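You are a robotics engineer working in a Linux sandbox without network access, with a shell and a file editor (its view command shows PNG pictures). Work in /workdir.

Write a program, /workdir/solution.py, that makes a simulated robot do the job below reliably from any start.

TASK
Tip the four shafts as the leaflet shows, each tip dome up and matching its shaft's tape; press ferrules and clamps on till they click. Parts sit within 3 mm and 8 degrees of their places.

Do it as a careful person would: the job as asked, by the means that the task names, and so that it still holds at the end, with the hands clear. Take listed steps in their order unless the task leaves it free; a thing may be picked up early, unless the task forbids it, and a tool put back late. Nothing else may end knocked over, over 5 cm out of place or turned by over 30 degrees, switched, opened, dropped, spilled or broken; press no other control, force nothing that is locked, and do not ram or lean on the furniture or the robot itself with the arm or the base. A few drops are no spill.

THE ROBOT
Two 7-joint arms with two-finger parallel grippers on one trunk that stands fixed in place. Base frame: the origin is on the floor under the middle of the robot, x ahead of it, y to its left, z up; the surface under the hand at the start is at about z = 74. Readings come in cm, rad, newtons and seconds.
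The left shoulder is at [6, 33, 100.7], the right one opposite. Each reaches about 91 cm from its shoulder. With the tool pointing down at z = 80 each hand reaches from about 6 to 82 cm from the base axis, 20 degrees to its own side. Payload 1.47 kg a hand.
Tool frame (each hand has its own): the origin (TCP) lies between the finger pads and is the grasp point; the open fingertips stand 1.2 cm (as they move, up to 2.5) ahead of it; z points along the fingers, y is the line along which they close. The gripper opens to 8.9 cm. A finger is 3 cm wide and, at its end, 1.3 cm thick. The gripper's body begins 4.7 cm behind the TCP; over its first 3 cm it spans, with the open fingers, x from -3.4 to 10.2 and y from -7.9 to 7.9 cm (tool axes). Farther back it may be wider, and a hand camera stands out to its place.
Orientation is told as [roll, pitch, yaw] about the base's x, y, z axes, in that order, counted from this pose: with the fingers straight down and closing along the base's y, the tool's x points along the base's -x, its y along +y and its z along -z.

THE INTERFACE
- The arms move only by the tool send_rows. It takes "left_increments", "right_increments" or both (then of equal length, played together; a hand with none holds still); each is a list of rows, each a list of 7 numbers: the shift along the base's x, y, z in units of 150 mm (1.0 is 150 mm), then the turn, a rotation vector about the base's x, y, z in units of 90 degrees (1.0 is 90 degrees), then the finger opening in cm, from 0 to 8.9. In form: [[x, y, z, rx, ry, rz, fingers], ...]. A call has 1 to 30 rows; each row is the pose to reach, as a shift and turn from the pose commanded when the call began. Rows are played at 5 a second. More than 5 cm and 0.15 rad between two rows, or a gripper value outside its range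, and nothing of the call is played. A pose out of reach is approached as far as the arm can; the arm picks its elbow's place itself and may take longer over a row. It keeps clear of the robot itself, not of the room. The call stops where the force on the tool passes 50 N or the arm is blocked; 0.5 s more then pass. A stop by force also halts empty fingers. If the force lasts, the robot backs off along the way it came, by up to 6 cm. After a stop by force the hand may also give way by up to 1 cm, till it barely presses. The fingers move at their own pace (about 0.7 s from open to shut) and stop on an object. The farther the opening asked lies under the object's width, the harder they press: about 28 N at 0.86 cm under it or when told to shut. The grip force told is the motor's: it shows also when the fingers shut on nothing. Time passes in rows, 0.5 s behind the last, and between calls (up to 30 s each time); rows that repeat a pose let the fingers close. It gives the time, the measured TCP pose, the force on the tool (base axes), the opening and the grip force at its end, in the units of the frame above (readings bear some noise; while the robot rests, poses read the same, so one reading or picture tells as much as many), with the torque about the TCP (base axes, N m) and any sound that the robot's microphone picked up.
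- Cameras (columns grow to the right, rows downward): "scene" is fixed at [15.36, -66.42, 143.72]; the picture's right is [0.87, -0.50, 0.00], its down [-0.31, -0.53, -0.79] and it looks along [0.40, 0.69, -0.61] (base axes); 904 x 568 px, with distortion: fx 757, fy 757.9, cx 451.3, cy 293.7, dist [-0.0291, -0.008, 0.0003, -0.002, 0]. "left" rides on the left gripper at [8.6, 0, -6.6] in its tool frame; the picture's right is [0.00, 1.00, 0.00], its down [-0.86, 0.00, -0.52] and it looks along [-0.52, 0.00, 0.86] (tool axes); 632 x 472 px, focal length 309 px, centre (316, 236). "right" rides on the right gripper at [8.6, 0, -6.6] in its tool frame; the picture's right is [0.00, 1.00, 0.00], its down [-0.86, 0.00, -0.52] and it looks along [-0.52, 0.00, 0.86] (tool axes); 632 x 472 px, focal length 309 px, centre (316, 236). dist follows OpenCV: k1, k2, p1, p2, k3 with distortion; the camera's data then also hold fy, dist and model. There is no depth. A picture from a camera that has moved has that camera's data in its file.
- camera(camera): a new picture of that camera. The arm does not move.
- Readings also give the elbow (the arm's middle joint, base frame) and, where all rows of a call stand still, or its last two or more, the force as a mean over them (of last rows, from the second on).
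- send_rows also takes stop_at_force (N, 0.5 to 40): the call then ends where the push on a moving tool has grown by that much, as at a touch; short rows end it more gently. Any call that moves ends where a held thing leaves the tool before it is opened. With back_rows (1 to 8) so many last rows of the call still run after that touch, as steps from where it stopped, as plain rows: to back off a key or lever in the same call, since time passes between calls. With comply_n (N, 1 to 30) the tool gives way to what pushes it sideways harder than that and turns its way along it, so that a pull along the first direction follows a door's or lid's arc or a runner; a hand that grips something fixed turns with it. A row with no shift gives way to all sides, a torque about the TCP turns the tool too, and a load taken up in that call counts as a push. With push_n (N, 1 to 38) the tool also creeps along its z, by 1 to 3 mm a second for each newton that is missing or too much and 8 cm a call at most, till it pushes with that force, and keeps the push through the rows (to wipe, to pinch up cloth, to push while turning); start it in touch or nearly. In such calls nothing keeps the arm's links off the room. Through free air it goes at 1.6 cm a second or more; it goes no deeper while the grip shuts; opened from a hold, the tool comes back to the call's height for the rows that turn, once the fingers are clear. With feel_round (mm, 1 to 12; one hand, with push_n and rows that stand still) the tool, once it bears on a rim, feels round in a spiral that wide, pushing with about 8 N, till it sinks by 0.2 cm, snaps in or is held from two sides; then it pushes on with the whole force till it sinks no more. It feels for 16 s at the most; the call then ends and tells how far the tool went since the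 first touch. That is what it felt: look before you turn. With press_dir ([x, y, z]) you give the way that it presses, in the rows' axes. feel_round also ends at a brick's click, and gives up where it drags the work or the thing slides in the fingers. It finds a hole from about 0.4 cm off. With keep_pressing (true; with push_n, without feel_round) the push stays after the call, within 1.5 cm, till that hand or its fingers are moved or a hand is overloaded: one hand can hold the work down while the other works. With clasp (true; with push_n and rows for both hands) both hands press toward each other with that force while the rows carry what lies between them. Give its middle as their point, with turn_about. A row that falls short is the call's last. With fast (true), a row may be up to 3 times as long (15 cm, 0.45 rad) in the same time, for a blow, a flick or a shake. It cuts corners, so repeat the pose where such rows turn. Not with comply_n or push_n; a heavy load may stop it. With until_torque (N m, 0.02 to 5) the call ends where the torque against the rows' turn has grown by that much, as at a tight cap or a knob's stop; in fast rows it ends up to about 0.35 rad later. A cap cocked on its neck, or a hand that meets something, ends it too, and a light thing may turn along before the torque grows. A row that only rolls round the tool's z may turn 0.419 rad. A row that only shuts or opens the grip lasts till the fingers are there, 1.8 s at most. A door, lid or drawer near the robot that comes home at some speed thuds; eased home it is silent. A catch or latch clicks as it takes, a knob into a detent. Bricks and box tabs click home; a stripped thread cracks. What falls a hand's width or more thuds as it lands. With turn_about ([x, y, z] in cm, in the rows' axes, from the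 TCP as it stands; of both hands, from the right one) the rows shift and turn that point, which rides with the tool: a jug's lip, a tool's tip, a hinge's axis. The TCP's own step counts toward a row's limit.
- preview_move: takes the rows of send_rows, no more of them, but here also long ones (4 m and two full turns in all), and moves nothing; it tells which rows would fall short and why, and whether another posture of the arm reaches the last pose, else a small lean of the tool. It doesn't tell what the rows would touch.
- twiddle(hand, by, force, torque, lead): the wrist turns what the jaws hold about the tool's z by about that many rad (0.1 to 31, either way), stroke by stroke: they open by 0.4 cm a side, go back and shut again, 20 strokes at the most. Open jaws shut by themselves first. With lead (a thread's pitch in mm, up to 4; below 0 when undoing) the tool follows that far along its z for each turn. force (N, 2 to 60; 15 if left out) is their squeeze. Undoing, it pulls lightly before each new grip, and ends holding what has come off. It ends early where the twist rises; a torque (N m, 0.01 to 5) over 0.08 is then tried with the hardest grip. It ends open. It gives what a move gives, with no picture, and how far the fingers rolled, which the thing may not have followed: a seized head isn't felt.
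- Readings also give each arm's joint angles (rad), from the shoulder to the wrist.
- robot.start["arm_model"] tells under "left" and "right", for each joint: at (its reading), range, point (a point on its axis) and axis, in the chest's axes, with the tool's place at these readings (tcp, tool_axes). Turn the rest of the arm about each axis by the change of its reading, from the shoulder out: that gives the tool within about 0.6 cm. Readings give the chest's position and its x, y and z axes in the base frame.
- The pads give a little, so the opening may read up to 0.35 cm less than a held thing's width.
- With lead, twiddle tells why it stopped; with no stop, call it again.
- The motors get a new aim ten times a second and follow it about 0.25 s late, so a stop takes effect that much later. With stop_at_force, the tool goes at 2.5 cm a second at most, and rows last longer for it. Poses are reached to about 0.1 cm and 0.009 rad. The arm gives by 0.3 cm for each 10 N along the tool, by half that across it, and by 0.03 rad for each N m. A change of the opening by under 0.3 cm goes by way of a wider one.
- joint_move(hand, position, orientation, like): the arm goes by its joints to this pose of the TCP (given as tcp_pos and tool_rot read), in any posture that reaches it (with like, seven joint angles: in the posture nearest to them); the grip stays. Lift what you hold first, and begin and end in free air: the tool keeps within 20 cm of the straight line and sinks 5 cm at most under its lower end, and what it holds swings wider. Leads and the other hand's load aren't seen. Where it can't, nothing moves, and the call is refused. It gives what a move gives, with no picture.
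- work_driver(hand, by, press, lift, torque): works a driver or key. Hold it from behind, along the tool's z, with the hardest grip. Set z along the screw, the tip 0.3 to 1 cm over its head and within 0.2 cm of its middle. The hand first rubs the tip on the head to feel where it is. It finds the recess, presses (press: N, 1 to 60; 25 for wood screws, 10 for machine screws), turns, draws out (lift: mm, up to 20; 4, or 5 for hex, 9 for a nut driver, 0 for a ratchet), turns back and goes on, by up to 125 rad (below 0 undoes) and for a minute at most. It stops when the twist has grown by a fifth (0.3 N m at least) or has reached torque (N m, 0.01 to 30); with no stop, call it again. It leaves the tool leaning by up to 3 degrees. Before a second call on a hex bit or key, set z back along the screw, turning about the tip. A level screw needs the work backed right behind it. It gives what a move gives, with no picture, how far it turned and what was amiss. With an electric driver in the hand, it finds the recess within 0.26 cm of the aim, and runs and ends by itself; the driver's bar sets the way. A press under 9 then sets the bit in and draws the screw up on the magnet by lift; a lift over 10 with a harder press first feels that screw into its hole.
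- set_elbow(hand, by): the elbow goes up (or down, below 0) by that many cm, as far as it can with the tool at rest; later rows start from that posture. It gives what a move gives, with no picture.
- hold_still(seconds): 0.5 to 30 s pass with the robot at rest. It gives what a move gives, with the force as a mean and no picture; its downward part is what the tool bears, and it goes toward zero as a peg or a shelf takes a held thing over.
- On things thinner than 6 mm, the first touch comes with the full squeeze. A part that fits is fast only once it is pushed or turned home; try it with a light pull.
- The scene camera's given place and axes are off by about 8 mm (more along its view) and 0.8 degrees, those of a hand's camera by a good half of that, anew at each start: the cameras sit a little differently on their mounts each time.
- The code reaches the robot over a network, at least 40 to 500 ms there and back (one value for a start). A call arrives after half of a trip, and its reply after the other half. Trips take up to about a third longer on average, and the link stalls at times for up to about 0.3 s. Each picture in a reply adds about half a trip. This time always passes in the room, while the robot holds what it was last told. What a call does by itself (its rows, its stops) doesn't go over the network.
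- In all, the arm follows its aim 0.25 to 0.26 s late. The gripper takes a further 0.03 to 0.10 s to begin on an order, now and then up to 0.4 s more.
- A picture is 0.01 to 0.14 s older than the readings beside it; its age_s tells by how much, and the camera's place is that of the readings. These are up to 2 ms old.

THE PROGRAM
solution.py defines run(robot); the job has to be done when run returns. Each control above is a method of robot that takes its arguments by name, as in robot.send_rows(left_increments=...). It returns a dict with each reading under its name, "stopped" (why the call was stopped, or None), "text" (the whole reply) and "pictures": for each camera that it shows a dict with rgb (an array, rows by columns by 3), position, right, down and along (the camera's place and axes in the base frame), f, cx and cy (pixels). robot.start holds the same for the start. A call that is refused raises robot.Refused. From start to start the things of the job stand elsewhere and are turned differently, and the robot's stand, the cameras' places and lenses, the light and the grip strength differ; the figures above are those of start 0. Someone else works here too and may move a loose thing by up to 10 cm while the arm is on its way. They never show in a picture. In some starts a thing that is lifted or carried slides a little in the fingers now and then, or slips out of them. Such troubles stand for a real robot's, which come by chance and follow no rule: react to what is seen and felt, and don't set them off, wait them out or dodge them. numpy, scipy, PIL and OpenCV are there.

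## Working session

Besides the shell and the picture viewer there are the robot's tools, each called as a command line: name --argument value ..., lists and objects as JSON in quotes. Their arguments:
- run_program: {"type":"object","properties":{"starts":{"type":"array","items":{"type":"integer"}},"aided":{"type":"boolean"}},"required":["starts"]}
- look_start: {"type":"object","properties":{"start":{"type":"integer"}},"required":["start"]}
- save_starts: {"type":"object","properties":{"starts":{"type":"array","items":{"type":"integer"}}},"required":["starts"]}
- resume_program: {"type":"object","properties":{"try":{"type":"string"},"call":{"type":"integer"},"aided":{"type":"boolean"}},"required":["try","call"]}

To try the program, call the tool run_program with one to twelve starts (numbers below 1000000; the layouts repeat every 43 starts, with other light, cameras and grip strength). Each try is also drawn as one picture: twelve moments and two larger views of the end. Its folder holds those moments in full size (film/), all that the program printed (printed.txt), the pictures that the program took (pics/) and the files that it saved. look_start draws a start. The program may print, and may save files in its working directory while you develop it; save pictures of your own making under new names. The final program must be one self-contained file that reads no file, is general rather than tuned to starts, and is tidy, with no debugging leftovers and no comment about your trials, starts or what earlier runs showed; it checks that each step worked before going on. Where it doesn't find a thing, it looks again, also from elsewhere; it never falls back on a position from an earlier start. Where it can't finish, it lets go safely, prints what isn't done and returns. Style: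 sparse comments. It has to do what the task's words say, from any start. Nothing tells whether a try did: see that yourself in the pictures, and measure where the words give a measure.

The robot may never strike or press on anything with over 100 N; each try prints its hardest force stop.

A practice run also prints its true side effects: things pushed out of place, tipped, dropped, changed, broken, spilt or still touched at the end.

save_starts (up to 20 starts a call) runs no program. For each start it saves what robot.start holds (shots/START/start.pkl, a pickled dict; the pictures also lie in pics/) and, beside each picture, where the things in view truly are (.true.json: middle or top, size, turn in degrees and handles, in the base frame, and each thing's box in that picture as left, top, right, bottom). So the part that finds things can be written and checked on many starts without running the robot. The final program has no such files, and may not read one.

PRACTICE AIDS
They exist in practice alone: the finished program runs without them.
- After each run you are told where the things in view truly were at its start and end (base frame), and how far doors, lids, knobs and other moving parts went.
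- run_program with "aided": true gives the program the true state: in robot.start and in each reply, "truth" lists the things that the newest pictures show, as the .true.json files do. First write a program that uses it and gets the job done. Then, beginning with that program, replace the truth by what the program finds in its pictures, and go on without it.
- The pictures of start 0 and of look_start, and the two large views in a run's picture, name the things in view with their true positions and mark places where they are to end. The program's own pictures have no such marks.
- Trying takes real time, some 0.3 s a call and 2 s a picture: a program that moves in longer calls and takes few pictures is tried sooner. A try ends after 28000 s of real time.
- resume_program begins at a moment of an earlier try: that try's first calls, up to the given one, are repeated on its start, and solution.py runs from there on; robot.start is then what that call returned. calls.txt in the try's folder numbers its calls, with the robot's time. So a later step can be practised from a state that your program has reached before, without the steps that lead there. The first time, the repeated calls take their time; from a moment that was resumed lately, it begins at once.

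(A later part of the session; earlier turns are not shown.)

```bash
cd /workdir; cat src/h_grasp* src/i_handle*
```

```text
TILTS = (-60, 30)
# How high above an upright part's foot the fingertips may hold it for fitting, best first.
GRIP_HEIGHTS = {"ferrule": (0.85, 1.2), "clamp": (3.0,)}
# The most that a grasp may cost: as a rule, and when nothing else is left.
CLEAN, BOLD = 3.0, 9.0


class Grasp:
    """A hold on a part whose middle lies across (along the tool's x) and depth behind the fingertips.

    swing is the change of tilt with which the part is then set down."""

    def __init__(self, part, yaw, tilt, across, depth, spare, swing=0.0, width=None):
        self.part, self.swing, self.width = part, swing, width or 2 * part.shape.radius
        self.opening = self.width + spare
        self.pose = np.array([*(part.centre - tool_axes(yaw, tilt) @ [across, 0, finger_reach(self.width) - depth]), yaw, tilt])
        self.gap = drop(part.shape, part.axis) - finger_drop(tilt, across, depth)

    def load(self):
        """The part in the tool's frame."""
        axes = tool_axes(*self.pose[3:])
        return self.part.moved(axes.T, -axes.T @ self.pose[:3])


def finger_drop(tilt, across, depth):
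    """How far below a held part's middle the fingers reach."""
    c, s = np.cos(np.radians(tilt)), np.sin(np.radians(tilt))
    return depth * c - across * s + 1.5 * abs(s)


def awkward(hand, yaw):
    return max(abs(yaw * hand.left - 100) - 100, 0) / 100 + abs(yaw - hand.pose[3]) / 1500


def reaches(hand, point):
    return strain(hand, np.array([*(point + 2.5 * UP), 0, 0])) < REACH - 1.5


def fitting_grasps(hand, part):
    """Holds from straight above on an upright part, each with its cost."""
    heights = GRIP_HEIGHTS.get(part.kind, (0.25,))
    for yaw, across, height, spare in itertools.product(range(-30, 300, 10), (0, 0.45, -0.45, 0.85, -0.85, 1.1, -1.1), heights, (1.5, 0.8)):
        cost = awkward(hand, yaw * hand.left) + across ** 2 + height - heights[0] + 0.4 * (1.5 - spare)
        yield cost, Grasp(part, yaw * hand.left, 0, across, part.shape.half - height, spare)


def moving_grasps(hand, part, turning):
    """Holds by which a part can be set down elsewhere: as it lies, or turned toward upright."""
    shape = part.shape
    if part.lean < 10 or part.lean > 170:
        yaws = [hand.left * yaw for yaw in range(-30, 300, 15)]
    else:
        yaws = [hand.unwound(heading(part.axis) + flip) for flip in (0, 180)]
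    if part.lean > 130:
        finals = {90: 0, 100: 0.1, 105: 0.3} if shape is TIP else {90: 0, 100: 0.3}
    else:
        finals = {0: 0, 15: 0.1, 25: 0.25, 35: 0.5} if shape is TIP else {0: 0, 7: 0.2} if shape is CLAMP else {0: 0, 7: 0.1, 14: 0.3}
    walls = np.concatenate([np.arange(low + 0.03, high, 0.06) for _, low, high in shape.walls])
    across, depth = (grid.ravel() for grid in np.meshgrid(np.arange(-3, 3.01, 0.1), np.arange(-2.2, 3, 0.1)))
    for yaw, tilt in itertools.product(yaws, np.arange(TILTS[0], TILTS[1] + 1, 5)):
        lean = np.degrees(np.arctan2(-part.axis @ turn(yaw)[:, 0], part.axis[2]))
        swings = {np.sign(lean) * final - lean: cost for final, cost in finals.items()} if turning else {0: abs(tilt) / 60}
        if turning and part.lean > 170:
            swings.update({-swing: cost for swing, cost in swings.items()})
        swings = {swing: cost for swing, cost in swings.items() if TILTS[0] - 3 <= tilt + swing <= TILTS[1] + 3}
        if not swings:
            continue
        axis = part.axis @ tool_axes(yaw, tilt)
        back = depth[:, None] - walls * axis[2]
        inside = np.minimum(1.5 - np.abs(across[:, None] + walls * axis[0]), np.minimum(back, 3 - back))
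        held = 0.06 * ramp(inside, 0, 0.35).sum(1) / (0.45 if shape is TIP else 0.7)
        gap = drop(shape, part.axis) - finger_drop(tilt, across, depth)
        for swing, cost in swings.items():
            fall = finger_drop(tilt + swing, across, depth) - drop(shape, tool_axes(yaw, tilt + swing) @ axis)
            cost = (cost + awkward(hand, yaw) + 3 * (1 - np.minimum(held, 1)) ** 2 + 1.5 * np.maximum(fall + 0.1, 0)
                    + 0.03 * np.abs(across) + (max(abs(tilt + 10), abs(tilt + swing + 10)) / 90) ** 2)
            for least, spare in itertools.product((0.05, 0.35, 1.1), (1.5, 0.8)):
                k = np.where((gap > least) & (held > 0.3) & (fall < 0.7), cost, np.inf).argmin()
                if gap[k] > least and held[k] > 0.3 and fall[k] < 0.7:
                    yield cost[k] + 0.4 * (1.5 - spare), Grasp(part, yaw, tilt, across[k], depth[k], spare, swing)
    if not turning and abs(part.lean - 90) < 12:
        for flip, across, depth, spare in itertools.product((90, 270), (0, 0.7, -0.7, 1.1, -1.1), (0.4, 0.0), (1.5, 0.8)):
            yaw = hand.unwound(heading(part.axis) + flip)
            yield 1.2 - depth + across ** 2 + awkward(hand, yaw), Grasp(part, yaw, 0, across, depth, spare, width=2 * shape.half)


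class Planner(Bench):
    """Chooses grasps and places that the room and the arm allow."""

    def crowding(self, pose, opening, floor, solids):
        """What it costs that the hand comes near things; infinite if it would touch them."""
        if strain(self.hand, pose) > REACH:
            return np.inf
        fingers = finger_points(pose, opening)
        room = clearance(fingers, [solid for solid in solids if solid.centre[2] + solid.span[2] > floor[2] + 0.3], 0.8)
        if room < 0.12:
            return np.inf
        body = body_points(pose)
        room = min(room, clearance(body, solids, 1.1) - 0.3)
        if room < 0.12:
            return np.inf
        points, station = np.vstack([fingers[::2], body]), self.station
        posts = [Solid([*point[:2], station.table], [0.3, 0.3, point[2] - station.table], rounded=True)
                 for point in self.clutter if np.linalg.norm((point - pose[:3])[:2]) < 16 and np.linalg.norm((point - floor)[:2]) > 1.4]
        inroad = -clearance(points, station.yards(2, 7), 0)
        trespass = np.interp(inroad, [0, 0.2, 3], [0, CLEAN, 4.5]) + 2 * (0.5 - max(clearance(points, posts, 0.5), -0.3))
        return 2.5 * (0.8 - room) ** 2 + trespass

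    def clear_grasps(self, part, options, limit, solids=None):
        solids, floor = solids or self.solids(part), np.array([*part.centre[:2], part.bottom])
        tried = [tool_axes(*failed.pose[3:]) for failed in self.blocked if among(part, [failed.part])]

        def surcharge(grasp):
            again = 2 * sum((axes * tool_axes(*grasp.pose[3:])).sum(0)[1:].prod() ** 8 for axes in tried)
            return self.crowding(grasp.pose, grasp.opening, floor, solids) + again

        return cheapest(options, surcharge, limit)

    def can_grip(self, part, solids, turning_only=False):
        """Whether the part could be taken from among these solids."""
        options = list(fitting_grasps(self.hand, part) if part.lean < 10 else moving_grasps(self.hand, part, True))
        if not turning_only:
            options += moving_grasps(self.hand, part, False)
        return any(self.clear_grasps(part, options, CLEAN - 0.4, solids))

    def way_to(self, goal, start=None):
        """A path to the goal that ends with a straight descent, or None."""
        path = self.route(self.above(goal), start)
        return path and path + [goal]

    def first_in_reach(self, grasps):
        for cost, grasp in itertools.islice(grasps, 0, 60, 5):
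            path = self.way_to(grasp.pose)
            if path and self.hand.can_follow(path):
                note("plan", round(cost, 2), grasp.pose, grasp.load.centre, grasp.opening)  # DEV
                return grasp
        return None

    def free_spots(self, solids):
        """The level places with the most room round them, each with its cost."""
        station, spots = self.station, []
        for u, v in itertools.product(np.arange(-19, -4, 0.9), np.arange(-14.4, 14.5, 0.9)):
            spot = station.point(u, v)
            inside = (BOARD_HALF - np.abs((spot - station.board[:3]) @ turn(station.board[3])))[:2].min()
            if inside > 1.6 or inside < -1.6:
                spot[2] += 1.0 * (inside > 0)
                above = [solid for solid in solids if solid.centre[2] + solid.span[2] > spot[2] + 0.3]
                room = clearance(spot + np.outer([0.4, 1.5, 3, 4.5], UP), above, 3.2)
                if room > 1.8:
                    remote = sum(not reaches(hand, spot) for hand in self.hands)
                    spots.append((3.2 - room + 0.03 * abs(v) + 0.05 * max(33 - spot[0], 0) + 0.3 * (inside < 0) + remote, spot))
        return sorted(spots, key=lambda spot: spot[0])[:80]

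    def places(self, grasp, solids, spots):
        """Poses at which the held part rests on a free spot, best first, with the part as it then lies."""
        hand, tilt, options = self.hand, grasp.pose[4] + grasp.swing, []
        for yaw in hand.left * np.arange(-30, 300, 15):
            laid = grasp.load.moved(tool_axes(yaw, tilt), 0)
            sink = max(-laid.bottom, -finger_points(np.array([0, 0, 0, yaw, tilt]), grasp.width)[:, 2].min())
            cost = awkward(hand, yaw) + 0.8 * (1 + laid.axis @ self.station.axes[:, 0]) * (50 < laid.lean < 130)
            options += [(cost + room, (np.array([*(spot - laid.centre)[:2], spot[2] + sink, yaw, tilt]), spot)) for room, spot in spots]
        for _, (pose, spot) in cheapest(options, lambda option: self.crowding(option[0], grasp.width + 1.5, option[1], solids)):
            laid = grasp.load.moved(tool_axes(*pose[3:]), pose[:3])
            laid.axis = UP if laid.lean < 50 else -UP if laid.lean > 130 else unit(laid.axis * [1, 1, 0])
            laid.centre[2] = spot[2] + drop(laid.shape, laid.axis)
            yield pose, laid

    def plan_move(self, part, turning, limit, shun):
        """A grasp, and a pose at which to let go with the part as it then lies; or None."""
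        solids, tried = self.solids(part), []
        spots = self.free_spots(solids + list(shun))
        for cost, grasp in self.clear_grasps(part, moving_grasps(self.hand, part, turning), limit):
            if any(np.abs([*(grasp.pose - other.pose)[3:], grasp.swing - other.swing]).max() < 8 for other in tried):
                continue
            tried.append(grasp)
            if len(tried) > 8:
                break
            path = self.way_to(grasp.pose)
            if not path or not self.hand.can_follow(path):
                continue
            for pose, laid in itertools.islice(self.places(grasp, solids, spots), 0, 60, 6):
                onward = (shun or self.can_grip(laid, solids, True)) and self.way_to(pose, grasp.pose)
                if onward and self.hand.can_follow(path[-3:] + onward):
                    note("plan move", turning, round(cost, 2), grasp.pose, grasp.load.centre, "gap", round(grasp.gap, 2), grasp.swing, pose, laid.centre, laid.axis)  # DEV
                    return grasp, (pose, laid)
        return None

    def plan_slide(self, part):
        """The smallest shift of the board that lets the fingers get at the part, or None."""
        station = self.station
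        board, found = station.board, None
        for length, (u, v) in itertools.product((1.8, 2.6), ((-1, 0), (0, 1), (0, -1), (1, 0))):
            shift = station.axes @ [u, v, 0] * length
            station.board = board + [*shift, 0]
            u, v, _ = (station.slid + shift) @ station.axes
            if found is None and -2.8 < u < 0.3 and abs(v) < 2.8 and self.can_grip(part, self.solids(part)):
                found = shift
        station.board = board
        return found
def sight_part(view, part, reach):
    """Where the view shows a part of known height and attitude, and how surely."""
    def score(shifts):
        return shape_score([view], part.shape, part.centre + shifts, part.axis, part.kind) - 0.02 * (shifts ** 2).sum(1) / reach ** 2

    shift, value = max((maximise(score, np.zeros(3), [spread, spread, 0], 10) for spread in (reach / 3, reach)), key=lambda fit: fit[1])
    return part.centre + shift, value


class Handler(Planner):
    """Takes parts and sets them down."""

    def is_intruded(self, view, pose):
        """Whether a clamp that is not known of shows where the hand is about to go."""
        points = np.vstack([finger_points(pose, self.hand.width + 1)[::5], body_points(pose)])
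        points = points[points[:, 2] < self.station.table + LAYER - 0.6]
        if len(points) < 20 or any(np.linalg.norm(place - pose[:3]) < 2 for place in self.alarms):
            return False
        known = [part.solid() for part in self.parts] + self.station.shaft_solids()
        hidden = np.min([Solid(box.centre, box.half + 0.4, box.axes).hit(view.eye, points - view.eye) for box in known], 0) < 999
        orange = view.sees(points) * sample(view.likeness("clamp"), view.project(points)) > 0.5
        note("  intruder", round((orange & ~hidden).mean(), 3))  # DEV
        return (orange & ~hidden).mean() > 0.03

    def approach(self, pose, height):
        """Comes down on the pose as far as this height over it, watching and feeling for things in the way."""
        hand = self.hand
        self.travel(self.above(pose))
        if self.is_intruded(hand.look(), pose):
            self.alarms.append(pose[:3])
            raise Trouble("something has come in the way")
        hand.trim()
        hand.move([[*pose[:2], *hand.pose[2:]]], hold=0)
        if hand.pose[2] > pose[2] + height + 0.1 and hand.lower(hand.pose[2] - pose[2] - height, step=0.5):
            raise Trouble("the hand met something")

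    def take(self, grasp):
        """Grips the part and lifts it a little."""
        hand, part = self.hand, grasp.part
        self.blocked.append(grasp)
        self.open_to(grasp.opening)
        self.approach(grasp.pose, 2 * drop(part.shape, part.axis) - grasp.gap + 0.6)
        view = hand.look()
        view.hide_behind(self.station.blinds())
        centre, score = sight_part(view, part, 0.3)
        note("hover", centre - part.centre, round(score, 2), view.tcp - hand.pose[:3], truth_near(part.centre))  # DEV
        if score < 0.25 or np.linalg.norm(centre - part.centre) > 0.6:
            raise Trouble("the part is not where it was")
        hand.shift([*(grasp.pose[:3] + centre - part.centre - view.tcp)[:2], -0.2], hold=0)
        hand.trim()
        if hand.lower(hand.pose[2] - grasp.pose[2], step=0.3):
            if hand.pose[2] > grasp.pose[2] + 0.4:
                raise Trouble("the fingers met something")
            hand.shift(0.1 * UP)
        width = hand.grip(grasp.width - 0.6)
        note("  grip", width, hand.read("gripper_force"), hand.read("force"), round(hand.read("tcp_pos")[2] - grasp.pose[2], 2))  # DEV
        if abs(width - grasp.width + 0.05) > 0.25 or hand.read("gripper_force") < 6:
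            hand.grip(grasp.opening)
            raise Trouble("the grip missed")
        self.blocked.pop()
        self.parts.remove(part)
        hand.grasp, hand.held_width, hand.snapped = grasp, width, False
        hand.shift(1.5 * UP, step=0.5, hold=0)
        self.check_hold()

    def holds(self):
        return self.hand.grasp is not None and self.hand.opening > self.hand.held_width - 0.25

    def check_hold(self):
        if not self.holds():
            raise Trouble("the part slipped out")

    def let_go(self, rise):
        hand = self.hand
        hand.grip(hand.held_width + 0.4)
        hand.grip(hand.held_width + 1.2)
        hand.grasp = None
        hand.shift(rise * UP, step=1.0, hold=0)

    def set_down(self, planned=None):
        """Puts the held part on a free spot."""
        hand, solids = self.hand, self.solids()
        others = itertools.islice(self.places(hand.grasp, solids, self.free_spots(solids)), 0, 600, 15)
        occupied = []
        for pose, laid in itertools.chain([planned] if planned else [], others):
            if any(np.linalg.norm(laid.centre - spot) < 4 for spot in occupied) or not self.try_travel(self.above(pose)):
                continue
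            self.check_hold()
            hand.trim()
            touched = hand.lower(hand.pose[2] - pose[2] - 0.8, step=0.5) or hand.lower(1.4)
            note("  set down", touched, hand.pose - pose)  # DEV
            if hand.pose[2] < pose[2] + 1.0 or len(occupied) > 1:
                hand.shift(0.1 * UP, hold=0)
                self.parts.append(laid)
                return self.let_go(2 * laid.shape.half + 1)
            occupied.append(laid.centre)
        raise Trouble("no place to set the part down")

    def move_part(self, part, limit, shun=()):
        """Sets the part down on a free spot, nearer to upright if that can be done; False if no way was found."""
        plan = part.lean > 10 and self.plan_move(part, True, CLEAN, shun) or self.plan_move(part, False, limit, shun)
        if plan:
            self.take(plan[0])
            self.set_down(plan[1])
        return bool(plan)

    def slide_board(self, shift):
        """Draws the board by its ridge."""
        hand, station = self.hand, self.station
        ridge = station.board_solids()[1]
        solids, options = [solid for solid in self.solids() if not np.allclose(solid.centre, ridge.centre)], []
        for v, flip in itertools.product(np.arange(-8, 8.1, 1), (0, 180)):
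            piece = Part("ridge", station.on_board(RIDGE_AT + [0, v, 0]), UP, 0)
            grasp = Grasp(piece, hand.unwound(station.board[3] + 90 + flip), 0, 0, 0.1, 1.5, width=2 * RIDGE_HALF[0])
            options.append((0.1 * abs(v) + awkward(hand, grasp.pose[3]), grasp))
        grasp = self.first_in_reach(cheapest(options, lambda grasp: self.crowding(grasp.pose, grasp.opening, grasp.part.centre - 0.35 * UP, solids)))
        if not grasp:
            raise Trouble("no way to grip the board")
        self.open_to(grasp.opening)
        self.approach(grasp.pose, 0)
        width = hand.grip(grasp.width - 0.6)
        note("slide", shift, width, hand.read("force"))  # DEV
        if abs(width - grasp.width) < 0.3:
            station.slid = station.slid + shift
            hand.follow([hand.pose + [*shift, 0, 0]], step=0.2, stop_at_force=12)
        hand.grip(grasp.opening)
        self.survey()

    def make_room(self, part):
        """Moves a neighbouring part or the board out of the fingers' way; False if that would not help."""
        if self.can_grip(part, self.solids(part)):
            return False
        fixed = self.station.fixed_solids() + self.station.board_solids() + self.station.shaft_solids()
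        near = sorted((other for other in self.parts if other is not part), key=lambda other: clearance(other.skin(), [part.solid()], 20))[:4]
        if not self.can_grip(part, fixed) and part.bottom < self.station.table + 0.5:
            parts, self.parts = self.parts, []
            shift = self.plan_slide(part)
            self.parts = parts
            if shift is not None:
                self.slide_board(shift)
            return shift is not None
        helpful = [other for other in near if self.can_grip(part, fixed + [third.solid() for third in near if third is not other])]
        shun = [Solid(part.centre, [5, 5, 8], rounded=True)]
        for other in helpful + [other for other in near if other not in helpful]:
            note("make room", other.kind, other.centre)  # DEV
            if not self.inspect(other):
                raise Trouble("a part is not where it was")
            if self.move_part(other, BOLD, shun):
                return True
        return False
```

```bash
cd /workdir; cat src/j_job*
```

```text
SHAFT_SHAPES = (SHAFT, FERRULED_SHAFT, TIPPED_SHAFT, SHAFT_FOOT)
TIP_SEAT = STACK_TOPS[1] + TIP.half


def sight_shafts(view, station, shaft):
    """Where the view shows the foot of a shaft, judged from the whole row."""
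    def score(shifts):
        sums = 0
        for k, (foot, stack) in enumerate(zip(station.shafts, station.stacks)):
            contour = SHAFT_SHAPES[stack].contour(view.eye, foot + shifts, UP + 0 * shifts)
            sums = sums + np.array(view.match(contour)) * (2 if k == shaft else 1)
        return sums[0] / (sums[1] + 20) - 0.1 * (shifts ** 2).sum(1)

    shift, value = max((maximise(score, np.zeros(3), [spread] * 3, 12) for spread in (0.08, 0.2)), key=lambda fit: fit[1])
    note("  shafts", shift, round(value, 2))  # DEV
    return station.shafts[shaft] + shift


def sight_load(view, load):
    """The held part in the tool's frame, as the view shows it."""
    def varied(changes):
        return load.centre + changes[:, :3], Rotation.from_rotvec(np.outer(changes[:, 3], [0, 1, 0])).apply(load.axis)

    def score(changes):
        centres, axes = varied(changes)
        doubt = np.log1p((changes / [0.3, 0.08, 0.1, 0.02]) ** 2).sum(1)
        return shape_score([view], load.shape, view.tcp + centres @ view.tool.T, axes @ view.tool.T, load.kind) - 0.008 * doubt

    fits = [maximise(score, [0, 0, slid, 0], np.array([0.1, 0.05, 0.05, 0.01]) * wide, 12) for slid, wide in ((0, 0.6), (0, 1.5), (0, 4), (0.6, 3))]
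    change, value = max(fits, key=lambda fit: fit[1])
    note("  load", load.kind, change * [1, 1, 1, 57], round(value, 2))  # DEV
    (centre,), (axis,) = varied(change[None])
    return Part(load.kind, centre, axis, value)


def shows_tip_in_clamp(view, foot):
    """Whether the clamp's windows show something much darker than the ferrule where the tip belongs."""
    toward = heading(view.eye - foot)
    wall = foot + np.array([0.66 * turn(toward + angle)[:, 0] for angle in range(-55, 56, 5)])
    tip, ferrule = (np.percentile(view.colour(wall[:, None] + np.outer(heights, UP)).min(-1).mean(1), 85) for heights in ((7.9, 8.0, 8.1), (6.9, 7.2, 7.5)))
    note("  window", round(tip, 2), round(ferrule, 2))  # DEV
    return tip < 0.65 * ferrule


class Job(Handler):
    def __init__(self, robot):
        super().__init__(robot)
        self.carried, self.failures, self.searches, self.given_up = None, [], 0, set()

    def hover(self, shaft, height):
        """Brings the held part's foot to this height over the top of the shaft."""
        hand, load = self.hand, self.hand.grasp.load
        for yaw in self.station.yaw + hand.left * np.array([0, 0, 15, 30, -15, 50, 70]):
            foot = tool_axes(yaw, 0) @ (load.centre - load.shape.half * load.axis)
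            if self.try_travel(np.array([*(self.station.top(shaft) + height * UP - foot), yaw, 0])):
                hand.trim()
                return self.check_hold()
            self.untwist()
        self.failures.append((hand, self.station.top(shaft)))
        raise Trouble("no way to the shaft")

    def aim(self, shaft, heights):
        """Looks and comes down to each height in turn; returns where the TCP will be when part and shaft meet."""
        hand, station, contacts = self.hand, self.station, []
        for height in heights:
            view = hand.look()
            load = sight_load(view, hand.grasp.load)
            held = load.moved(view.tool, view.tcp)
            view.hide_behind([held.solid()])
            top = sight_shafts(view, station, shaft) + station.top(shaft) - station.shafts[shaft]
            contacts.append(hand.pose[:3] + top - held.centre + held.shape.half * held.axis)
            note("aim", contacts[-1] - hand.pose[:3], contacts[-1], truth_near(held.centre), held.centre)  # DEV
            contact = np.median(contacts, 0)
            hand.move([[*(contact + height * UP), *hand.pose[3:]]], step=0.5)
            self.check_hold()
        return contact, load

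    def fit_ferrule(self, shaft):
        hand = self.hand
        for _ in range(3):
            self.hover(shaft, 1.3)
            self.aim(shaft, [0.5])
            hand.lower(2.0, step=0.2)
            if not hand.snapped:
                hand.press(12, 1, feel_round=4)
            hand.press(12 if hand.snapped else 16)
            if hand.snapped:
                return self.let_go(3)
            self.check_hold()
            hand.shift(3 * UP, step=0.5)
        raise Trouble("the ferrule did not click")

    def tip_offset(self, shaft):
        """How far the tip is seen to sit from the shaft's axis; infinite if it is not seen there."""
        hand, view = self.hand, self.hand.look()
        if hand.grasp:
            view.hide_behind([hand.grasp.load.moved(view.tool, view.tcp).solid()])
        seat = sight_shafts(view, self.station, shaft) + TIP_SEAT * UP
        tip = Part(self.station.tapes[shaft], seat, UP, 0)
        centre, score = sight_part(view, tip, 0.6)
        note("  tip on shaft", centre - seat, round(score, 2), truth_near(seat))  # DEV
        return np.linalg.norm(centre - seat) if score > 0.38 and has_its_colour([view], tip) else np.inf

    def centre_tip(self, middle, squeeze):
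        """Two pinches at right angles, on tip and ferrule together, centre the one on the other."""
        hand = self.hand
        level, yaw = middle[2] + finger_reach(1.4) - 1.1, hand.pose[3]
        for pinch in (yaw + 90 * hand.left, yaw):
            hand.move([[*middle[:2], level + 2.2, *hand.pose[3:]], [*middle[:2], level + 2.2, pinch, 0]])
            hand.trim()
            hand.move([[*middle[:2], level + 2.0, pinch, 0]], hold=0)
            if hand.lower(2.0, step=0.4):
                raise Trouble("the fingers met the tip")
            for width in (squeeze, 1.7, 2.8):
                hand.grip(width)
        hand.shift(2.5 * UP, step=1.0)

    def fit_tip(self, shaft):
        hand = self.hand
        self.hover(shaft, 1.3)
        _, load = self.aim(shaft, [0.7, 0.4])
        if not hand.lower(1.0, step=0.12, force=3):
            raise Trouble("the tip did not meet the ferrule")
        hand.shift(0.05 * UP, hold=0)
        middle = hand.pose[:3] + hand.axes @ load.centre
        self.let_go(1.0)
        for squeeze in (0.75, 0.45):
            self.centre_tip(middle, squeeze)
            offset = self.tip_offset(shaft)
            if not 0.14 < offset < 0.6:
                break
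        if offset > 0.25:
            raise Trouble("the tip does not sit in the middle")

    def doubt_tip(self, shaft):
        """Counts the shaft's tip as loose again."""
        station = self.station
        station.stacks[shaft] = 1
        self.parts.append(Part(station.tapes[shaft], station.shafts[shaft] + TIP_SEAT * UP, UP, 0))

    def press_shut(self, level):
        """Presses with the shut fingers on a clamp whose top is at this level."""
        hand = self.hand
        hand.grip(0)
        hand.lower(hand.pose[2] - finger_reach(0) - level + 0.5, step=0.25)
        hand.press(14)
        hand.shift(2.5 * UP, step=1.0)

    def fit_clamp(self, shaft):
        hand = self.hand
        for nudge in (0, 0.1, -0.1, 0):
            self.hover(shaft, 2.4)
            if self.tip_offset(shaft) > 0.3:
                self.doubt_tip(shaft)
                raise Trouble("the tip is not in its place")
            contact, _ = self.aim(shaft, [1.0, 0.6, 0.4])
            if nudge:
                hand.shift(nudge * hand.axes[:, 0])
            hand.lower(2.0, step=0.15, force=3)
            depth = contact[2] - hand.pose[2]
            note("CLAMP first", round(depth, 2))  # DEV
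            if depth < 1.3:
                depth = contact[2] - hand.press(8, 5)
                note("CLAMP pressed", round(depth, 2))  # DEV
            if 0.5 < depth < 1.3:
                # The ring is round the tip: set free between the fingers, the clamp finds its own way down.
                hand.grip(hand.held_width + 0.4)
                hand.trim()
                hand.move([[*hand.pose[:2], self.station.table + STACK_TOPS[3] + 0.9 + finger_reach(2), *hand.pose[3:]]], hold=2)
                hand.grip(hand.held_width - 0.55)
                note("CLAMP freed", hand.opening)  # DEV
                if not self.holds():
                    hand.grasp = None
                    self.press_shut(self.station.table + STACK_TOPS[3])
                    break
            elif depth >= 1.3:
                hand.lower(4.0 - depth, step=0.25, force=5)
                hand.press(12)
                if not hand.snapped:
                    hand.press(18)
                note("CLAMP end", round(contact[2] - hand.pose[2], 2), hand.snapped)  # DEV
                if hand.snapped:
                    self.let_go(3)
                    break
            hand.move([[*hand.pose[:2], contact[2] + 2.4, *hand.pose[3:]]], step=0.3)
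        if not hand.snapped:
            raise Trouble("the clamp did not click")

    def check_clamp(self, shaft):
        """Looks from the side whether the tip is still under the clamp; if not, the clamp must come off again."""
        hand, station = self.hand, self.station
        self.open_to(OPEN)
        for tilt, swing in itertools.product((25, 10), (0, 20, -20, 40)):
            yaw, rise = station.yaw + swing * hand.left, np.radians(47 - tilt)
            pose = camera_pose(station.shafts[shaft] + TIP_SEAT * UP + 15 * turn(yaw) @ [-np.cos(rise), 0, np.sin(rise)], yaw, tilt)
            if self.is_free(pose, self.airspace()) and self.try_travel(pose):
                view = hand.look()
                if shows_tip_in_clamp(view, sight_shafts(view, station, shaft)):
                    return
                self.parts.append(Part("clamp", station.top(shaft) - CLAMP.half * UP, UP, 0))
                station.stacks[shaft] = 1
                raise Trouble("there is no tip under the clamp")

    def fit(self, shaft):
        hand, station = self.hand, self.station
        kind, stack = hand.grasp.part.kind, station.stacks[shaft]
        perch = Part(kind, station.top(shaft) + shape_of(kind).half * UP, UP, 0)
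        try:
            (self.fit_ferrule, self.fit_tip, self.fit_clamp)[stack](shaft)
        except Trouble:
            if hand.snapped and hand.grasp:
                self.let_go(3)
            if not self.holds():
                self.parts.append(perch)
            raise
        station.stacks[shaft] += 1
        if kind == "clamp":
            self.check_clamp(shaft)

    def choose(self, shaft):
        """The part to deal with next for this shaft, or None if none is known."""
        station, perched = self.station, self.perched()
        own = [part for part in perched if station.is_on(shaft, part.centre)]
        if own:
            return max(own, key=lambda part: part.centre[2] + part.shape.half)

        def effort(part):
            failed = sum(np.linalg.norm(place - part.centre) < 1.5 for _, place in self.failures)
            return 20 * (part.lean > 10 and (part.lean < 170 or part.known_way)) + 30 * failed + np.linalg.norm(part.centre - station.top(shaft))

        found = [part for part in self.parts if part.kind == station.needs(shaft)[0] and part not in perched]
        return self.carried if self.carried in found else min(found, key=effort, default=None)

    def search(self):
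        """Looks the place over again, more widely each time, and then with the other hand."""
        if self.searches % 3 == 2:
            self.use(self.hands[self.hand is self.hands[0]])
        self.survey(2 * (self.searches % 3))
        self.searches += 1

    def step(self, shaft):
        """Does the next thing that brings the shaft on, with the hand that suits it best."""
        part, goal = self.choose(shaft), self.station.top(shaft)
        if part is None:
            return self.search()

        def fitness(hand):
            here, there = (sum(other is hand and np.linalg.norm(place - point) < 1.5 for other, place in self.failures) for point in (part.centre, goal))
            return 9 * reaches(hand, part.centre) + 2 * reaches(hand, goal) + (hand is self.hand) - 2.5 * here - 1.5 * there

        self.use(max(self.hands, key=fitness))
        try:
            if part in self.parts:
                self.deal_with(part, shaft)
        except OutOfReach as trouble:
            note("REACH", trouble)  # DEV
            self.failures.append((self.hand, part.centre))
        return None

    def deal_with(self, part, shaft):
        station = self.station
        if not self.inspect(part):
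            self.mistakes.append(part)
            self.parts.remove(part)
            return None if station.is_on(shaft, part.centre) else self.search()
        self.searches = 0
        self.untwist()
        if part.lean < 10 or part.lean > 170:
            part.axis = UP * np.sign(part.axis[2])
            for level in station.table + np.array([0, 1, 3, STACK_TOPS[1]]):
                if abs(part.bottom - level) < 0.25 and (part.shape is not TIP or part.lean < 10):
                    part.centre[2] = level + part.shape.half
        ready = part.lean < 10 and part.kind == station.needs(shaft)[0] and reaches(self.hand, station.top(shaft))
        for limit in (CLEAN, BOLD):
            if grasp := ready and self.first_in_reach(self.clear_grasps(part, fitting_grasps(self.hand, part), limit)):
                self.take(grasp)
                return self.fit(shaft)
            if self.move_part(part, limit):
                self.carried = self.parts[-1]
                return None
            if limit == CLEAN and self.make_room(part):
                return None
        raise OutOfReach(f"no way to grip the {part.kind}")

    def recover(self):
        """Gets the hand clear and empty, and looks the place over again."""
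        hand = self.hand
        if not self.holds():
            hand.grasp = None
            hand.grip(max(hand.width, hand.opening + 0.8))
        self.rise()
        if hand.grasp:
            self.untwist()
            self.set_down()
        self.survey()

    def work(self):
        station, troubled = self.station, False
        for stack, shaft in itertools.product(range(3), range(4)):
            for _ in range(30):
                if station.stacks[shaft] > stack or shaft in self.given_up:
                    break
                try:
                    note("=====", stack, shaft, self.hand.reading["t"])  # DEV
                    if troubled:
                        self.recover()
                        troubled = False
                    self.step(shaft)
                except (Trouble, self.hand.robot.Refused) as trouble:
                    note("TROUBLE", trouble)  # DEV
                    print("Going on after trouble:", trouble)
                    troubled = True
                if self.searches > 8:
                    break
            if station.stacks[shaft] <= stack:
                self.given_up.add(shaft)
                self.searches = 0

    def finish(self):
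        """Lets go of anything held and takes the hand away."""
        hand = self.hand
        if self.holds():
            try:
                self.rise()
                self.set_down()
            except Trouble:
                hand.lower(hand.pose[2] - self.station.table, step=0.5)
                self.let_go(3)
        self.park(hand)


def run(robot):
    job = Job(robot)
    try:
        for hand in job.hands:
            job.park(hand)
        job.find_rack()
        job.use(job.hands[int(job.station.middle[1] > 2)])
        job.work()
    except (Trouble, robot.Refused) as trouble:
        print("Stopped:", trouble)
    try:
        job.finish()
    except (Trouble, robot.Refused) as trouble:
        print("The hand could not be parked:", trouble)
    if not job.station or not job.station.tapes:
        print("Not done: no shaft was tipped.")
    elif job.station.wanted():
        for shaft, tape in enumerate(job.station.tapes):
            if needs := job.station.needs(shaft):
                print(f"Not done: the shaft with the {tape} tape lacks its", ", ".join(kind + " tip" * (kind == tape) for kind in needs))
    else:
        print("All four shafts are tipped and clamped.")
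```

```bash
cd /workdir; cat src/e_station*; cat dev/dev.py dev/load.py dev/cases.py dev/report.py dev/show.sh dev/build.sh dev/sub.py
```

```text
TABLE = 74.0
SHAFT_OFFSETS = np.array([-10.5, -3.5, 3.5, 10.5])
OWN_WIDTH = 17.3
RACK_HALF = np.array([3.1, 15.0, 1.5])
BOARD_HALF = np.array([7.0, 10.8, 0.5])
RIDGE_AT, RIDGE_HALF = np.array([-5.0, 0.0, 1.35]), np.array([0.6, 10.0, 0.35])
# A shaft's stack counts its ferrule, tip and clamp; these are the heights of its top.
STACK_TOPS = (7.1, 7.75, 8.55, 9.6)
PEGS = [(np.array([u, v, 1.3]), radius) for u, radius in ((-0.2, 0.33), (4.8, 0.6)) for v in (-8.1, -2.7, 2.7, 8.1)]


def spot_rack(views):
    """The middle and yaw of the rack: four dark tapes in a row on a strip of pale wood."""
    cell = 0.2
    xs, ys = np.arange(25, 85, cell), np.arange(-42, 42, cell)
    ground = np.stack(np.meshgrid(xs, ys, [TABLE + 3.4], indexing="ij"), -1)[:, :, 0]
    seen = np.array([view.sees(ground) for view in views])
    red = np.array([np.log(view.colour(ground)[..., 0] + 0.08) for view in views])
    red = blur(((red * seen).sum(0) / (seen.sum(0) + 1e-3)).astype(np.float32), 1)

    def at(u, v, yaw):
        dx, dy, _ = turn(yaw) @ [u, v, 0] / cell
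        return cv2.warpAffine(red, np.float32([[1, 0, -dy], [0, 1, -dx]]), red.shape[::-1], borderMode=cv2.BORDER_REPLICATE)

    best = (0.25, None, None)
    for yaw in np.arange(-30, 31, 1.5):
        wood = np.sort([at(-0.8, v + side, yaw) for v in SHAFT_OFFSETS for side in (-3, -1.8, 1.8, 3)], 0)[2]
        score = wood - np.sort([at(-0.4, v, yaw) for v in SHAFT_OFFSETS], 0)[2:].mean(0)
        i, j = np.unravel_index(score.argmax(), score.shape)
        if score[i, j] > best[0]:
            best = (score[i, j], np.array([xs[i], ys[j], TABLE]), yaw)
    return best[1:]


def rim_of(half, count):
    """Points round the top of a box, and the steps between them."""
    corners = np.array([[-1, -1, 1], [1, -1, 1], [1, 1, 1], [-1, 1, 1]]) * half
    steps = (np.roll(corners, -1, 0) - corners) / count
    return (corners + steps * (np.arange(count) + 0.5)[:, None, None]).reshape(-1, 3), np.tile(steps, (count, 1))


def placed(points, poses):
    """The points under each of the poses (x, y, z, yaw)."""
    return np.einsum("sij,pj->spi", Rotation.from_euler("z", poses[:, 3:], degrees=True).as_matrix(), points) + poses[:, None, :3]


class Station:
    """The rack with its shafts, the loose board before it and the leaflet behind it."""

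    def __init__(self, middle, yaw):
        self.place(np.array([*middle, yaw]))
        self.board = np.array([*self.point(-13.1, 0), yaw])
        self.slid, self.leaflet, self.tapes, self.stacks = np.zeros(3), 8.0, [], [0, 0, 0, 0]

    def place(self, pose):
        self.middle, self.axes, self.table, self.yaw = pose[:3], turn(pose[3]), pose[2], pose[3]
        self.shafts = placed(np.outer(SHAFT_OFFSETS, [0, 1, 0]), pose[None])[0]

    def fit_shafts(self, views):
        def in_row(poses):
            feet = placed(np.outer(SHAFT_OFFSETS, [0, 1, 0]), poses)
            return shape_score(views, SHAFT, feet.reshape(-1, 3)).reshape(-1, 4).mean(1)

        fits = [maximise(in_row, [*self.middle, self.yaw], [0.25, 0.25, 0.15, 0.7], 12) for _ in range(2)]
        pose, self.quality = max(fits, key=lambda fit: fit[1])
        if abs(pose[2] - TABLE) < 0.3:
            pose[2] = TABLE
        self.place(pose)
        self.board[2] = self.table

    def needs(self, shaft):
        """The parts that a shaft still lacks, in their order."""
        return ["ferrule", self.tapes[shaft], "clamp"][self.stacks[shaft]:]

    def wanted(self):
        return [kind for shaft in range(4) for kind in self.needs(shaft)]

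    def top(self, shaft):
        return self.shafts[shaft] + STACK_TOPS[self.stacks[shaft]] * UP

    def is_on(self, shaft, point):
        return np.linalg.norm((point - self.shafts[shaft])[:2]) < 1.8 and point[2] > self.table + 5.8

    def is_abroad(self, points):
        return np.abs(self.local(points)[..., 1]) > OWN_WIDTH

    def point(self, u, v, height=0.0):
        return self.middle + self.axes @ [u, v, height]

    def local(self, points):
        return (points - self.middle) @ self.axes

    def on_board(self, point):
        return self.board[:3] + turn(self.board[3]) @ point

    def fit_board(self, views):
        rim, rim_steps = rim_of(BOARD_HALF, 16)
        ridge, ridge_steps = rim_of(RIDGE_HALF, 8)
        rim = rim + [0, 0, BOARD_HALF[2]]
        points, steps = np.vstack([rim, ridge + RIDGE_AT]), np.vstack([rim_steps, ridge_steps])
        outward = unit(np.cross(rim_steps, UP))
        greens = [blur(view.rgb[..., 1], 2) for view in views]

        def contrast(poses):
            total = 0
            for (view, green), gap in itertools.product(zip(views, greens), (0.3, 1.0, 2.0)):
                inside, outside = (view.project(placed(rim + side * gap * outward, poses)) for side in (-1, 1))
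                seen = sample(view.clear, inside) * sample(view.clear, outside)
                total = total + (seen * (sample(green, inside) - sample(green, outside))).mean(1)
            return total

        def edges(poses):
            contour = placed(points, poses), placed(steps, poses * [0, 0, 0, 1]), None
            return agreement(views, lambda view: contour)

        rough, _ = max((maximise(contrast, self.board, [reach, 2 * reach, 0, 4 * reach], 12) for reach in (0.5, 2)), key=lambda fit: fit[1])
        self.board, _ = maximise(edges, rough, [0.15, 0.15, 0, 0.6], 12)

    def fit_leaflet(self, views):
        """How far behind the shafts the white of the leaflet begins."""
        back = np.arange(7, 12, 0.2)
        ground = np.array([[self.point(u, v) for v in range(-14, 15, 2)] for u in back])
        seen = sum(view.sees(ground) for view in views) + 1e-3
        white = sum(view.sees(ground) * sample(view.likeness("ferrule"), view.project(ground)) for view in views) / seen
        self.leaflet = back[np.argmax(np.append((white > 0.5).sum(1)[:-1] >= 3, True))] - 0.4

    def read_tapes(self, views):
        fits = np.zeros((4, 4))
        for (k, foot), view in itertools.product(enumerate(self.shafts), views):
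            level = (view.eye - foot) * [1, 1, 0]
            tape = foot + 0.64 * unit(level) + np.outer([3.4, 3.6, 3.8], UP)
            if np.linalg.norm(level) > 0.4 * (view.eye - foot)[2]:
                fits[k] += [(view.sees(tape) * sample(view.likeness(colour), view.project(tape))).sum() for colour in TIP_COLOURS]
        order = max(itertools.permutations(range(4)), key=lambda order: fits[range(4), order].sum())
        self.tapes = [TIP_COLOURS[k] for k in order]

    def board_colour(self, views):
        spots = np.array([self.on_board([u, v, 1]) for u in np.arange(-3.5, 6, 0.5) for v in np.arange(-9.5, 10, 0.5)])
        return np.median(np.vstack([view.colour(spots)[view.sees(spots) > 0.99] for view in views]), 0)

    def board_solids(self):
        axes = turn(self.board[3])
        return ([Solid(self.on_board([0, 0, BOARD_HALF[2]]), BOARD_HALF, axes), Solid(self.on_board(RIDGE_AT), RIDGE_HALF, axes)]
                + [Solid(self.on_board(at), [radius, radius, 0.3], rounded=True) for at, radius in PEGS])

    def shaft_solids(self):
        return [Solid(foot, [1.1 if stack == 3 else 0.7] * 2 + [STACK_TOPS[stack]], rounded=True) for foot, stack in zip(self.shafts, self.stacks)]

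    def blinds(self):
        return [Solid(self.point(0, 0, RACK_HALF[2]), RACK_HALF, self.axes)] + self.board_solids()[:2]

    def yards(self, left, right):
        """The neighbours' places on either side, up to these heights."""
        return [Solid(self.point(0, side * (OWN_WIDTH + 30)), [28, 30, height], self.axes) for side, height in ((1, left), (-1, right))]

    def fixed_solids(self):
        leaning = self.axes @ Rotation.from_euler("y", 30, degrees=True).as_matrix()
        return ([Solid(self.point(0, 0, -5), [60, 80, 5], self.axes), Solid(self.point(0, 0, RACK_HALF[2]), RACK_HALF, self.axes),
                 Solid(self.point(self.leaflet, 0) + leaning @ [5, 0, 15.5], [5, 70, 15.5], leaning)]
                + [Solid(self.point(-3.3, v, 1.5), [0.3, 0.6, 0.6], self.axes) for v in (-13.6, 13.6)])
import atexit, pickle, re, time
np.set_printoptions(suppress=True, precision=2, linewidth=250)
LOG = open("log.txt", "w")
KEPT = []


def note(*things):
    print(*[round(float(t), 2) if isinstance(t, (float, np.floating)) else t for t in things], file=LOG, flush=True)


def brief(text):
    return [re.sub(r"; the commanded.*|stopped in|\(\w+ hand\)|the force on the tool changed by as much as was ", "", line)[:150] for line in text.split("\n")
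            if line.startswith(("heard", "stopped")) or "went since" in line or "out of reach" in line]


def keep(hand, reply):
    picture = dict(reply["pictures"][hand.side])
    picture.pop("rgb")
    truth = reply.get("truth")
    load = hand.grasp and (hand.grasp.load.kind, hand.grasp.load.centre, hand.grasp.load.axis)
    KEPT.append(dict(side=hand.side, pic=picture, mount=hand.mount.copy(), gains=hand.gains, opening=hand.opening, pose=hand.pose.copy(), load=load,
                     truth=truth["things"] if isinstance(truth, dict) else truth, t=hand.reading["t"]))
    note(f"    [pic {len(KEPT) - 1}]", hand.pose, hand.reading[hand.side + "_joint angles"])
    with open("kept.pkl", "ab") as file:
        pickle.dump(KEPT[-1], file)


def truth_near(point):
    things = [t for t in KEPT[-1]["truth"] or [] if t["name"].endswith(("cue tip", "ferrule", "tip clamp"))]
    if not things:
        return ""
    t = min(things, key=lambda t: np.linalg.norm(np.array(t["centre"]) - point))
    return f"<{t['name'].split()[0]} {t['centre']} {t['tilt']}>"
import glob,pickle,json,numpy as np,cv2,time,sys
np.set_printoptions(suppress=True,precision=2,linewidth=200)
for f in sorted(glob.glob('/workdir/src/*.py')): exec(compile(open(f).read(),f,'exec'))
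class FH:
    def __init__(s,side='right',w=8.9,mount=None,gains=None):
        s.side=side; s.mount=np.zeros(6) if mount is None else mount; s.gains=np.ones(3) if gains is None else gains; s.reading={side+'_width':w}
def save(im,f='/tmp/a.png'):
    if im.dtype!=np.uint8: im=(np.clip(im,0,1)*255).astype(np.uint8)
    cv2.imwrite(f,im[...,::-1] if im.ndim==3 else im)
def grid(ims,cols):
    ims=list(ims)
    while len(ims)%cols: ims.append(0*ims[0])
    return np.vstack([np.hstack(ims[i:i+cols]) for i in range(0,len(ims),cols)])
def dataset(d):
    D=pickle.load(open(d+'/data.pkl','rb'))
    for e in D['data']: e['pic']['rgb']=cv2.imdecode(e['pic']['rgb'],1); e['pic']['opening']=8.9
    return D
SETS={int(d.split('start')[1]):d for d in sorted(glob.glob('/workdir/runs/009_*')+glob.glob('/workdir/runs/010_*'))}
def true_rack(D):
    O=D['rack'][1]; return np.array([round((O[0]-4.3)/5)*5+4.3,round(O[1]/5)*5,74])
def things(e): return e['truth']['things'] if isinstance(e['truth'],dict) else e['truth']
def prepared(s):
    D=dataset(SETS[s]); O=true_rack(D); h=FH()
    try: h.mount=pickle.load(open(f'/tmp/mm{s}.pkl','rb'))
    except OSError: fit_mount(h,[e['pic'] for e in D['data'][:9]]); pickle.dump(h.mount,open(f'/tmp/mm{s}.pkl','wb'))
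    bp=np.array([[u,v,1] for u in np.arange(-16.5,-7,.5) for v in np.arange(-10,10,.5)])+O
    vs=[View(e['pic'],h) for e in D['data'] if e['name']=='survey']
    h.gains=np.array([.73,.66,.52])/np.median(np.vstack([v.colour(bp)[v.sees(bp)>.99] for v in vs]),0)
    for e in D['data']: e['v']=View(e['pic'],h)
    D['O']=O; D['survey']=[e['v'] for e in D['data'] if e['name']=='survey']; D['over']=[e['v'] for e in D['data'] if e['name']=='over']
    D['cloud']=align(D['survey'])[0]
    T={}
    for e in D['data'][:9]:
        for t in things(e):
            if t['name'].endswith(('cue tip','ferrule','tip clamp')): T[(t['name'],tuple(t['centre']))]=t
    D['parts']=list(T.values())
    for t in D['parts']: t['kind']=t['name'].split()[0] if 'cue' in t['name'] else t['name'].split()[-1]; t['close']=[e['v'] for e in D['data'] if e['name']==('close',t['name'],tuple(t['centre']))]
    return D
def draw(v,shape,c,a=UP,size=200,R=None,label='',extra=()):
    P,T,o=shape.contour(v.eye,np.array([c],float),unit(np.array([a],float))); P,T,o=P[0],T[0],o[0]; ok=np.linalg.norm(T,axis=1)>1e-6
    u=v.project(P[ok]); t=unit(v.project(P[ok]+.01*T[ok])-u); n=t[:,::-1]*[1,-1]*o[ok][:,None]
    m=(u.min(0)+u.max(0))/2; r=R or (u.max(0)-u.min(0)).max()/2*1.35+3; k=size/2/r
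    im=cv2.warpAffine((np.clip(v.rgb,0,1)**.8*255).astype(np.uint8),np.array([[k,0,size/2-k*m[0]],[0,k,size/2-k*m[1]]]),(size,size),flags=cv2.INTER_CUBIC)
    for q,d in zip((u-m)*k+size/2,n):
        cv2.line(im,tuple(np.round(q).astype(int)),tuple(np.round(q+4*d).astype(int)),(0,255,255))
    cv2.putText(im,label,(2,12),0,.42,(255,255,0)); return im
def note(*a): pass
def run_pics(d):
    K=[]; f=open(d+'/kept.pkl','rb')
    while True:
        try: K.append(pickle.load(f))
        except EOFError: break
    files=[x for x in sorted(glob.glob(d+'/pics/*.png'),key=lambda x:int(x.split('/')[-1].split('_')[0])) if not x.split('/')[-1].startswith('000_')]
    assert len(files)>=len(K),(len(files),len(K))
    for k,x in zip(K,files): k['file']=x
    return K
def view_of(k):
    return View(dict(k['pic'],rgb=cv2.imread(k['file'])[...,::-1],opening=k['opening']),FH(mount=k['mount'],gains=k['gains']))
def crop(v,point,r=70,size=300,label='',contours=(),dy=0):
    m=v.project(np.array(point))+[0,dy]; k=size/2/r
    im=cv2.warpAffine((np.clip(v.rgb,0,1)**.7*255).astype(np.uint8),np.array([[k,0,size/2-k*m[0]],[0,k,size/2-k*m[1]]]),(size,size),flags=cv2.INTER_CUBIC)
    for shape,c,a in contours:
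        P,T,o=shape.contour(v.eye,np.array([c],float),unit(np.array([a],float))); ok=np.linalg.norm(T[0],axis=1)>1e-6
        for q,s in zip((v.project(P[0][ok])-m)*k+size/2,v.sees(P[0][ok])): cv2.circle(im,tuple(np.round(q).astype(int)),1,(0,255,255) if s>.5 else (255,0,255),-1)
    cv2.putText(im,label,(2,12),0,.42,(255,255,0)); return im
# inspect cases of the aided runs: (run, kind, kept pictures, rack, board, first guess, truth)
import re
def nums(s): return np.array([float(x) for x in re.findall(r'-?\d+\.?\d*(?:e-?\d+)?',s)])
def inspect_cases(d):
    K=run_pics(d); out=[]; pics=[]
    for l in open(d+'/log.txt'):
        if l.startswith('    [pic'): pics.append(int(l.split()[1][:-1]))
        if l.startswith('ready'): b=re.findall(r'\[[^\]]*\]',l); rack=nums(b[2]); board=nums(b[3])
        if l.startswith('stock'): board=nums(re.findall(r'\[[^\]]*\]',l)[1])
        m=re.match(r'inspect 3 (\w+) (\[.*?\]) (\[.*?\]) .*<(\w+) (\[.*?\]) (\S+)>',l)
        if m and np.linalg.norm(nums(m[2])-nums(m[5]))<1.5:
            ks=[dict(K[i],truth=None) for i in pics[-3:]]
            out.append(dict(run=d.split('/')[-1],ids=pics[-3:],kind=m[1],ks=ks,rack=rack,board=board,guess=nums(m[2]),axis=nums(m[3]),centre=nums(m[5]),tilt=float(m[6])))
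    return out
def case_views(c):
    st=Station(c['rack'],0); st.board=c['board']; vs=[view_of(k) for k in c['ks']]
    for v in vs: v.hide_behind(st.blinds())
    return vs,st
import sys,glob,re,pickle,collections
for d in [d for a in sys.argv[1:] for d in sorted(glob.glob(f'/workdir/runs/{a}*'))]:
    L=open(d+'/log.txt').read().split('\n'); last={}; f=open(d+'/kept.pkl','rb'); n=0
    while True:
        try: k=pickle.load(f); n+=1
        except EOFError: break
        for t in k['truth'] or []:
            if 'cue tip' in t['name']: last[t['name'].split()[0]]=(t['centre'],t['tilt'])
    c=collections.Counter(' '.join(l.split()[:2]) if l.startswith(('plan move','make room')) else l.split()[0] for l in L if l.strip())
    print('#',d.split('/')[-1],'pics',n,{k:c[k] for k in ('stock','ready','untwist','preview','plan move','make room','slide')},[l for l in L if l.startswith('stock')][0][6:42])
    print('  ',last)
    stage=''
    for l in L:
        if l.startswith('====='): stage=l[6:]
        if l.startswith(('TROUBLE','REACH')) or 'thud' in l or (l.startswith('stock') and 'missing []' not in l): print('   ',stage,l[:150])
    print('   clamps',[l.split()[1][0]+l.split()[2] for l in L if l.startswith('CLAMP')],'intruder',max(float(l.split()[1]) for l in L if l.startswith('  intruder')))
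    print('  ',open(d+'/printed.txt').read().strip().split('\n')[-1])
#!/bin/bash
# show.sh RUN FROM TO: the log between two picture numbers
grep -v '^   [a-z]' /workdir/runs/$1/log.txt | sed 's/[a-z]* hand would fall short//; s/(1 is at the shoulder)//; s/; another posture of the arm reaches the last pose/ AP/' | awk "/pic $2\\]/{f=1} /pic $3\\]/{f=0} f" | sed 's/^ *\(\[pic [0-9]*\] \[[^]]*\]\).*/\1/' | cut -c1-${4:-170}
#!/bin/bash
# build.sh [dev files]: joins src/*.py (and the dev files) into solution.py; without any, the DEV lines are dropped
cd /workdir; python3 - "$@" <<'P'
import glob,sys
s='\n\n\n'.join(open(f).read().strip('\n') for f in sorted(glob.glob('src/*.py'))+sys.argv[1:])+'\n'
if len(sys.argv)==1: s=''.join(l for l in s.splitlines(True) if '# DEV' not in l)
compile(s,'solution.py','exec'); open('solution.py','w').write(s); print(s.count('\n'),'lines')
P
python3 -m pyflakes solution.py 2>/dev/null
def sub(f,a,b):
    f='/workdir/src/'+[x for x in __import__('os').listdir('/workdir/src') if x.startswith(f)][0]
    s=open(f).read(); assert s.count(a)==1,(f,s.count(a),a); open(f,'w').write(s.replace(a,b))
def cut(f,a,b,new):
    "replaces from the start of a up to the start of b"
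    f='/workdir/src/'+[x for x in __import__('os').listdir('/workdir/src') if x.startswith(f)][0]
    s=open(f).read(); assert s.count(a)==1,(f,a); i=s.index(a); j=s.index(b,i+1) if b else len(s); open(f,'w').write(s[:i]+new+s[j:])
```

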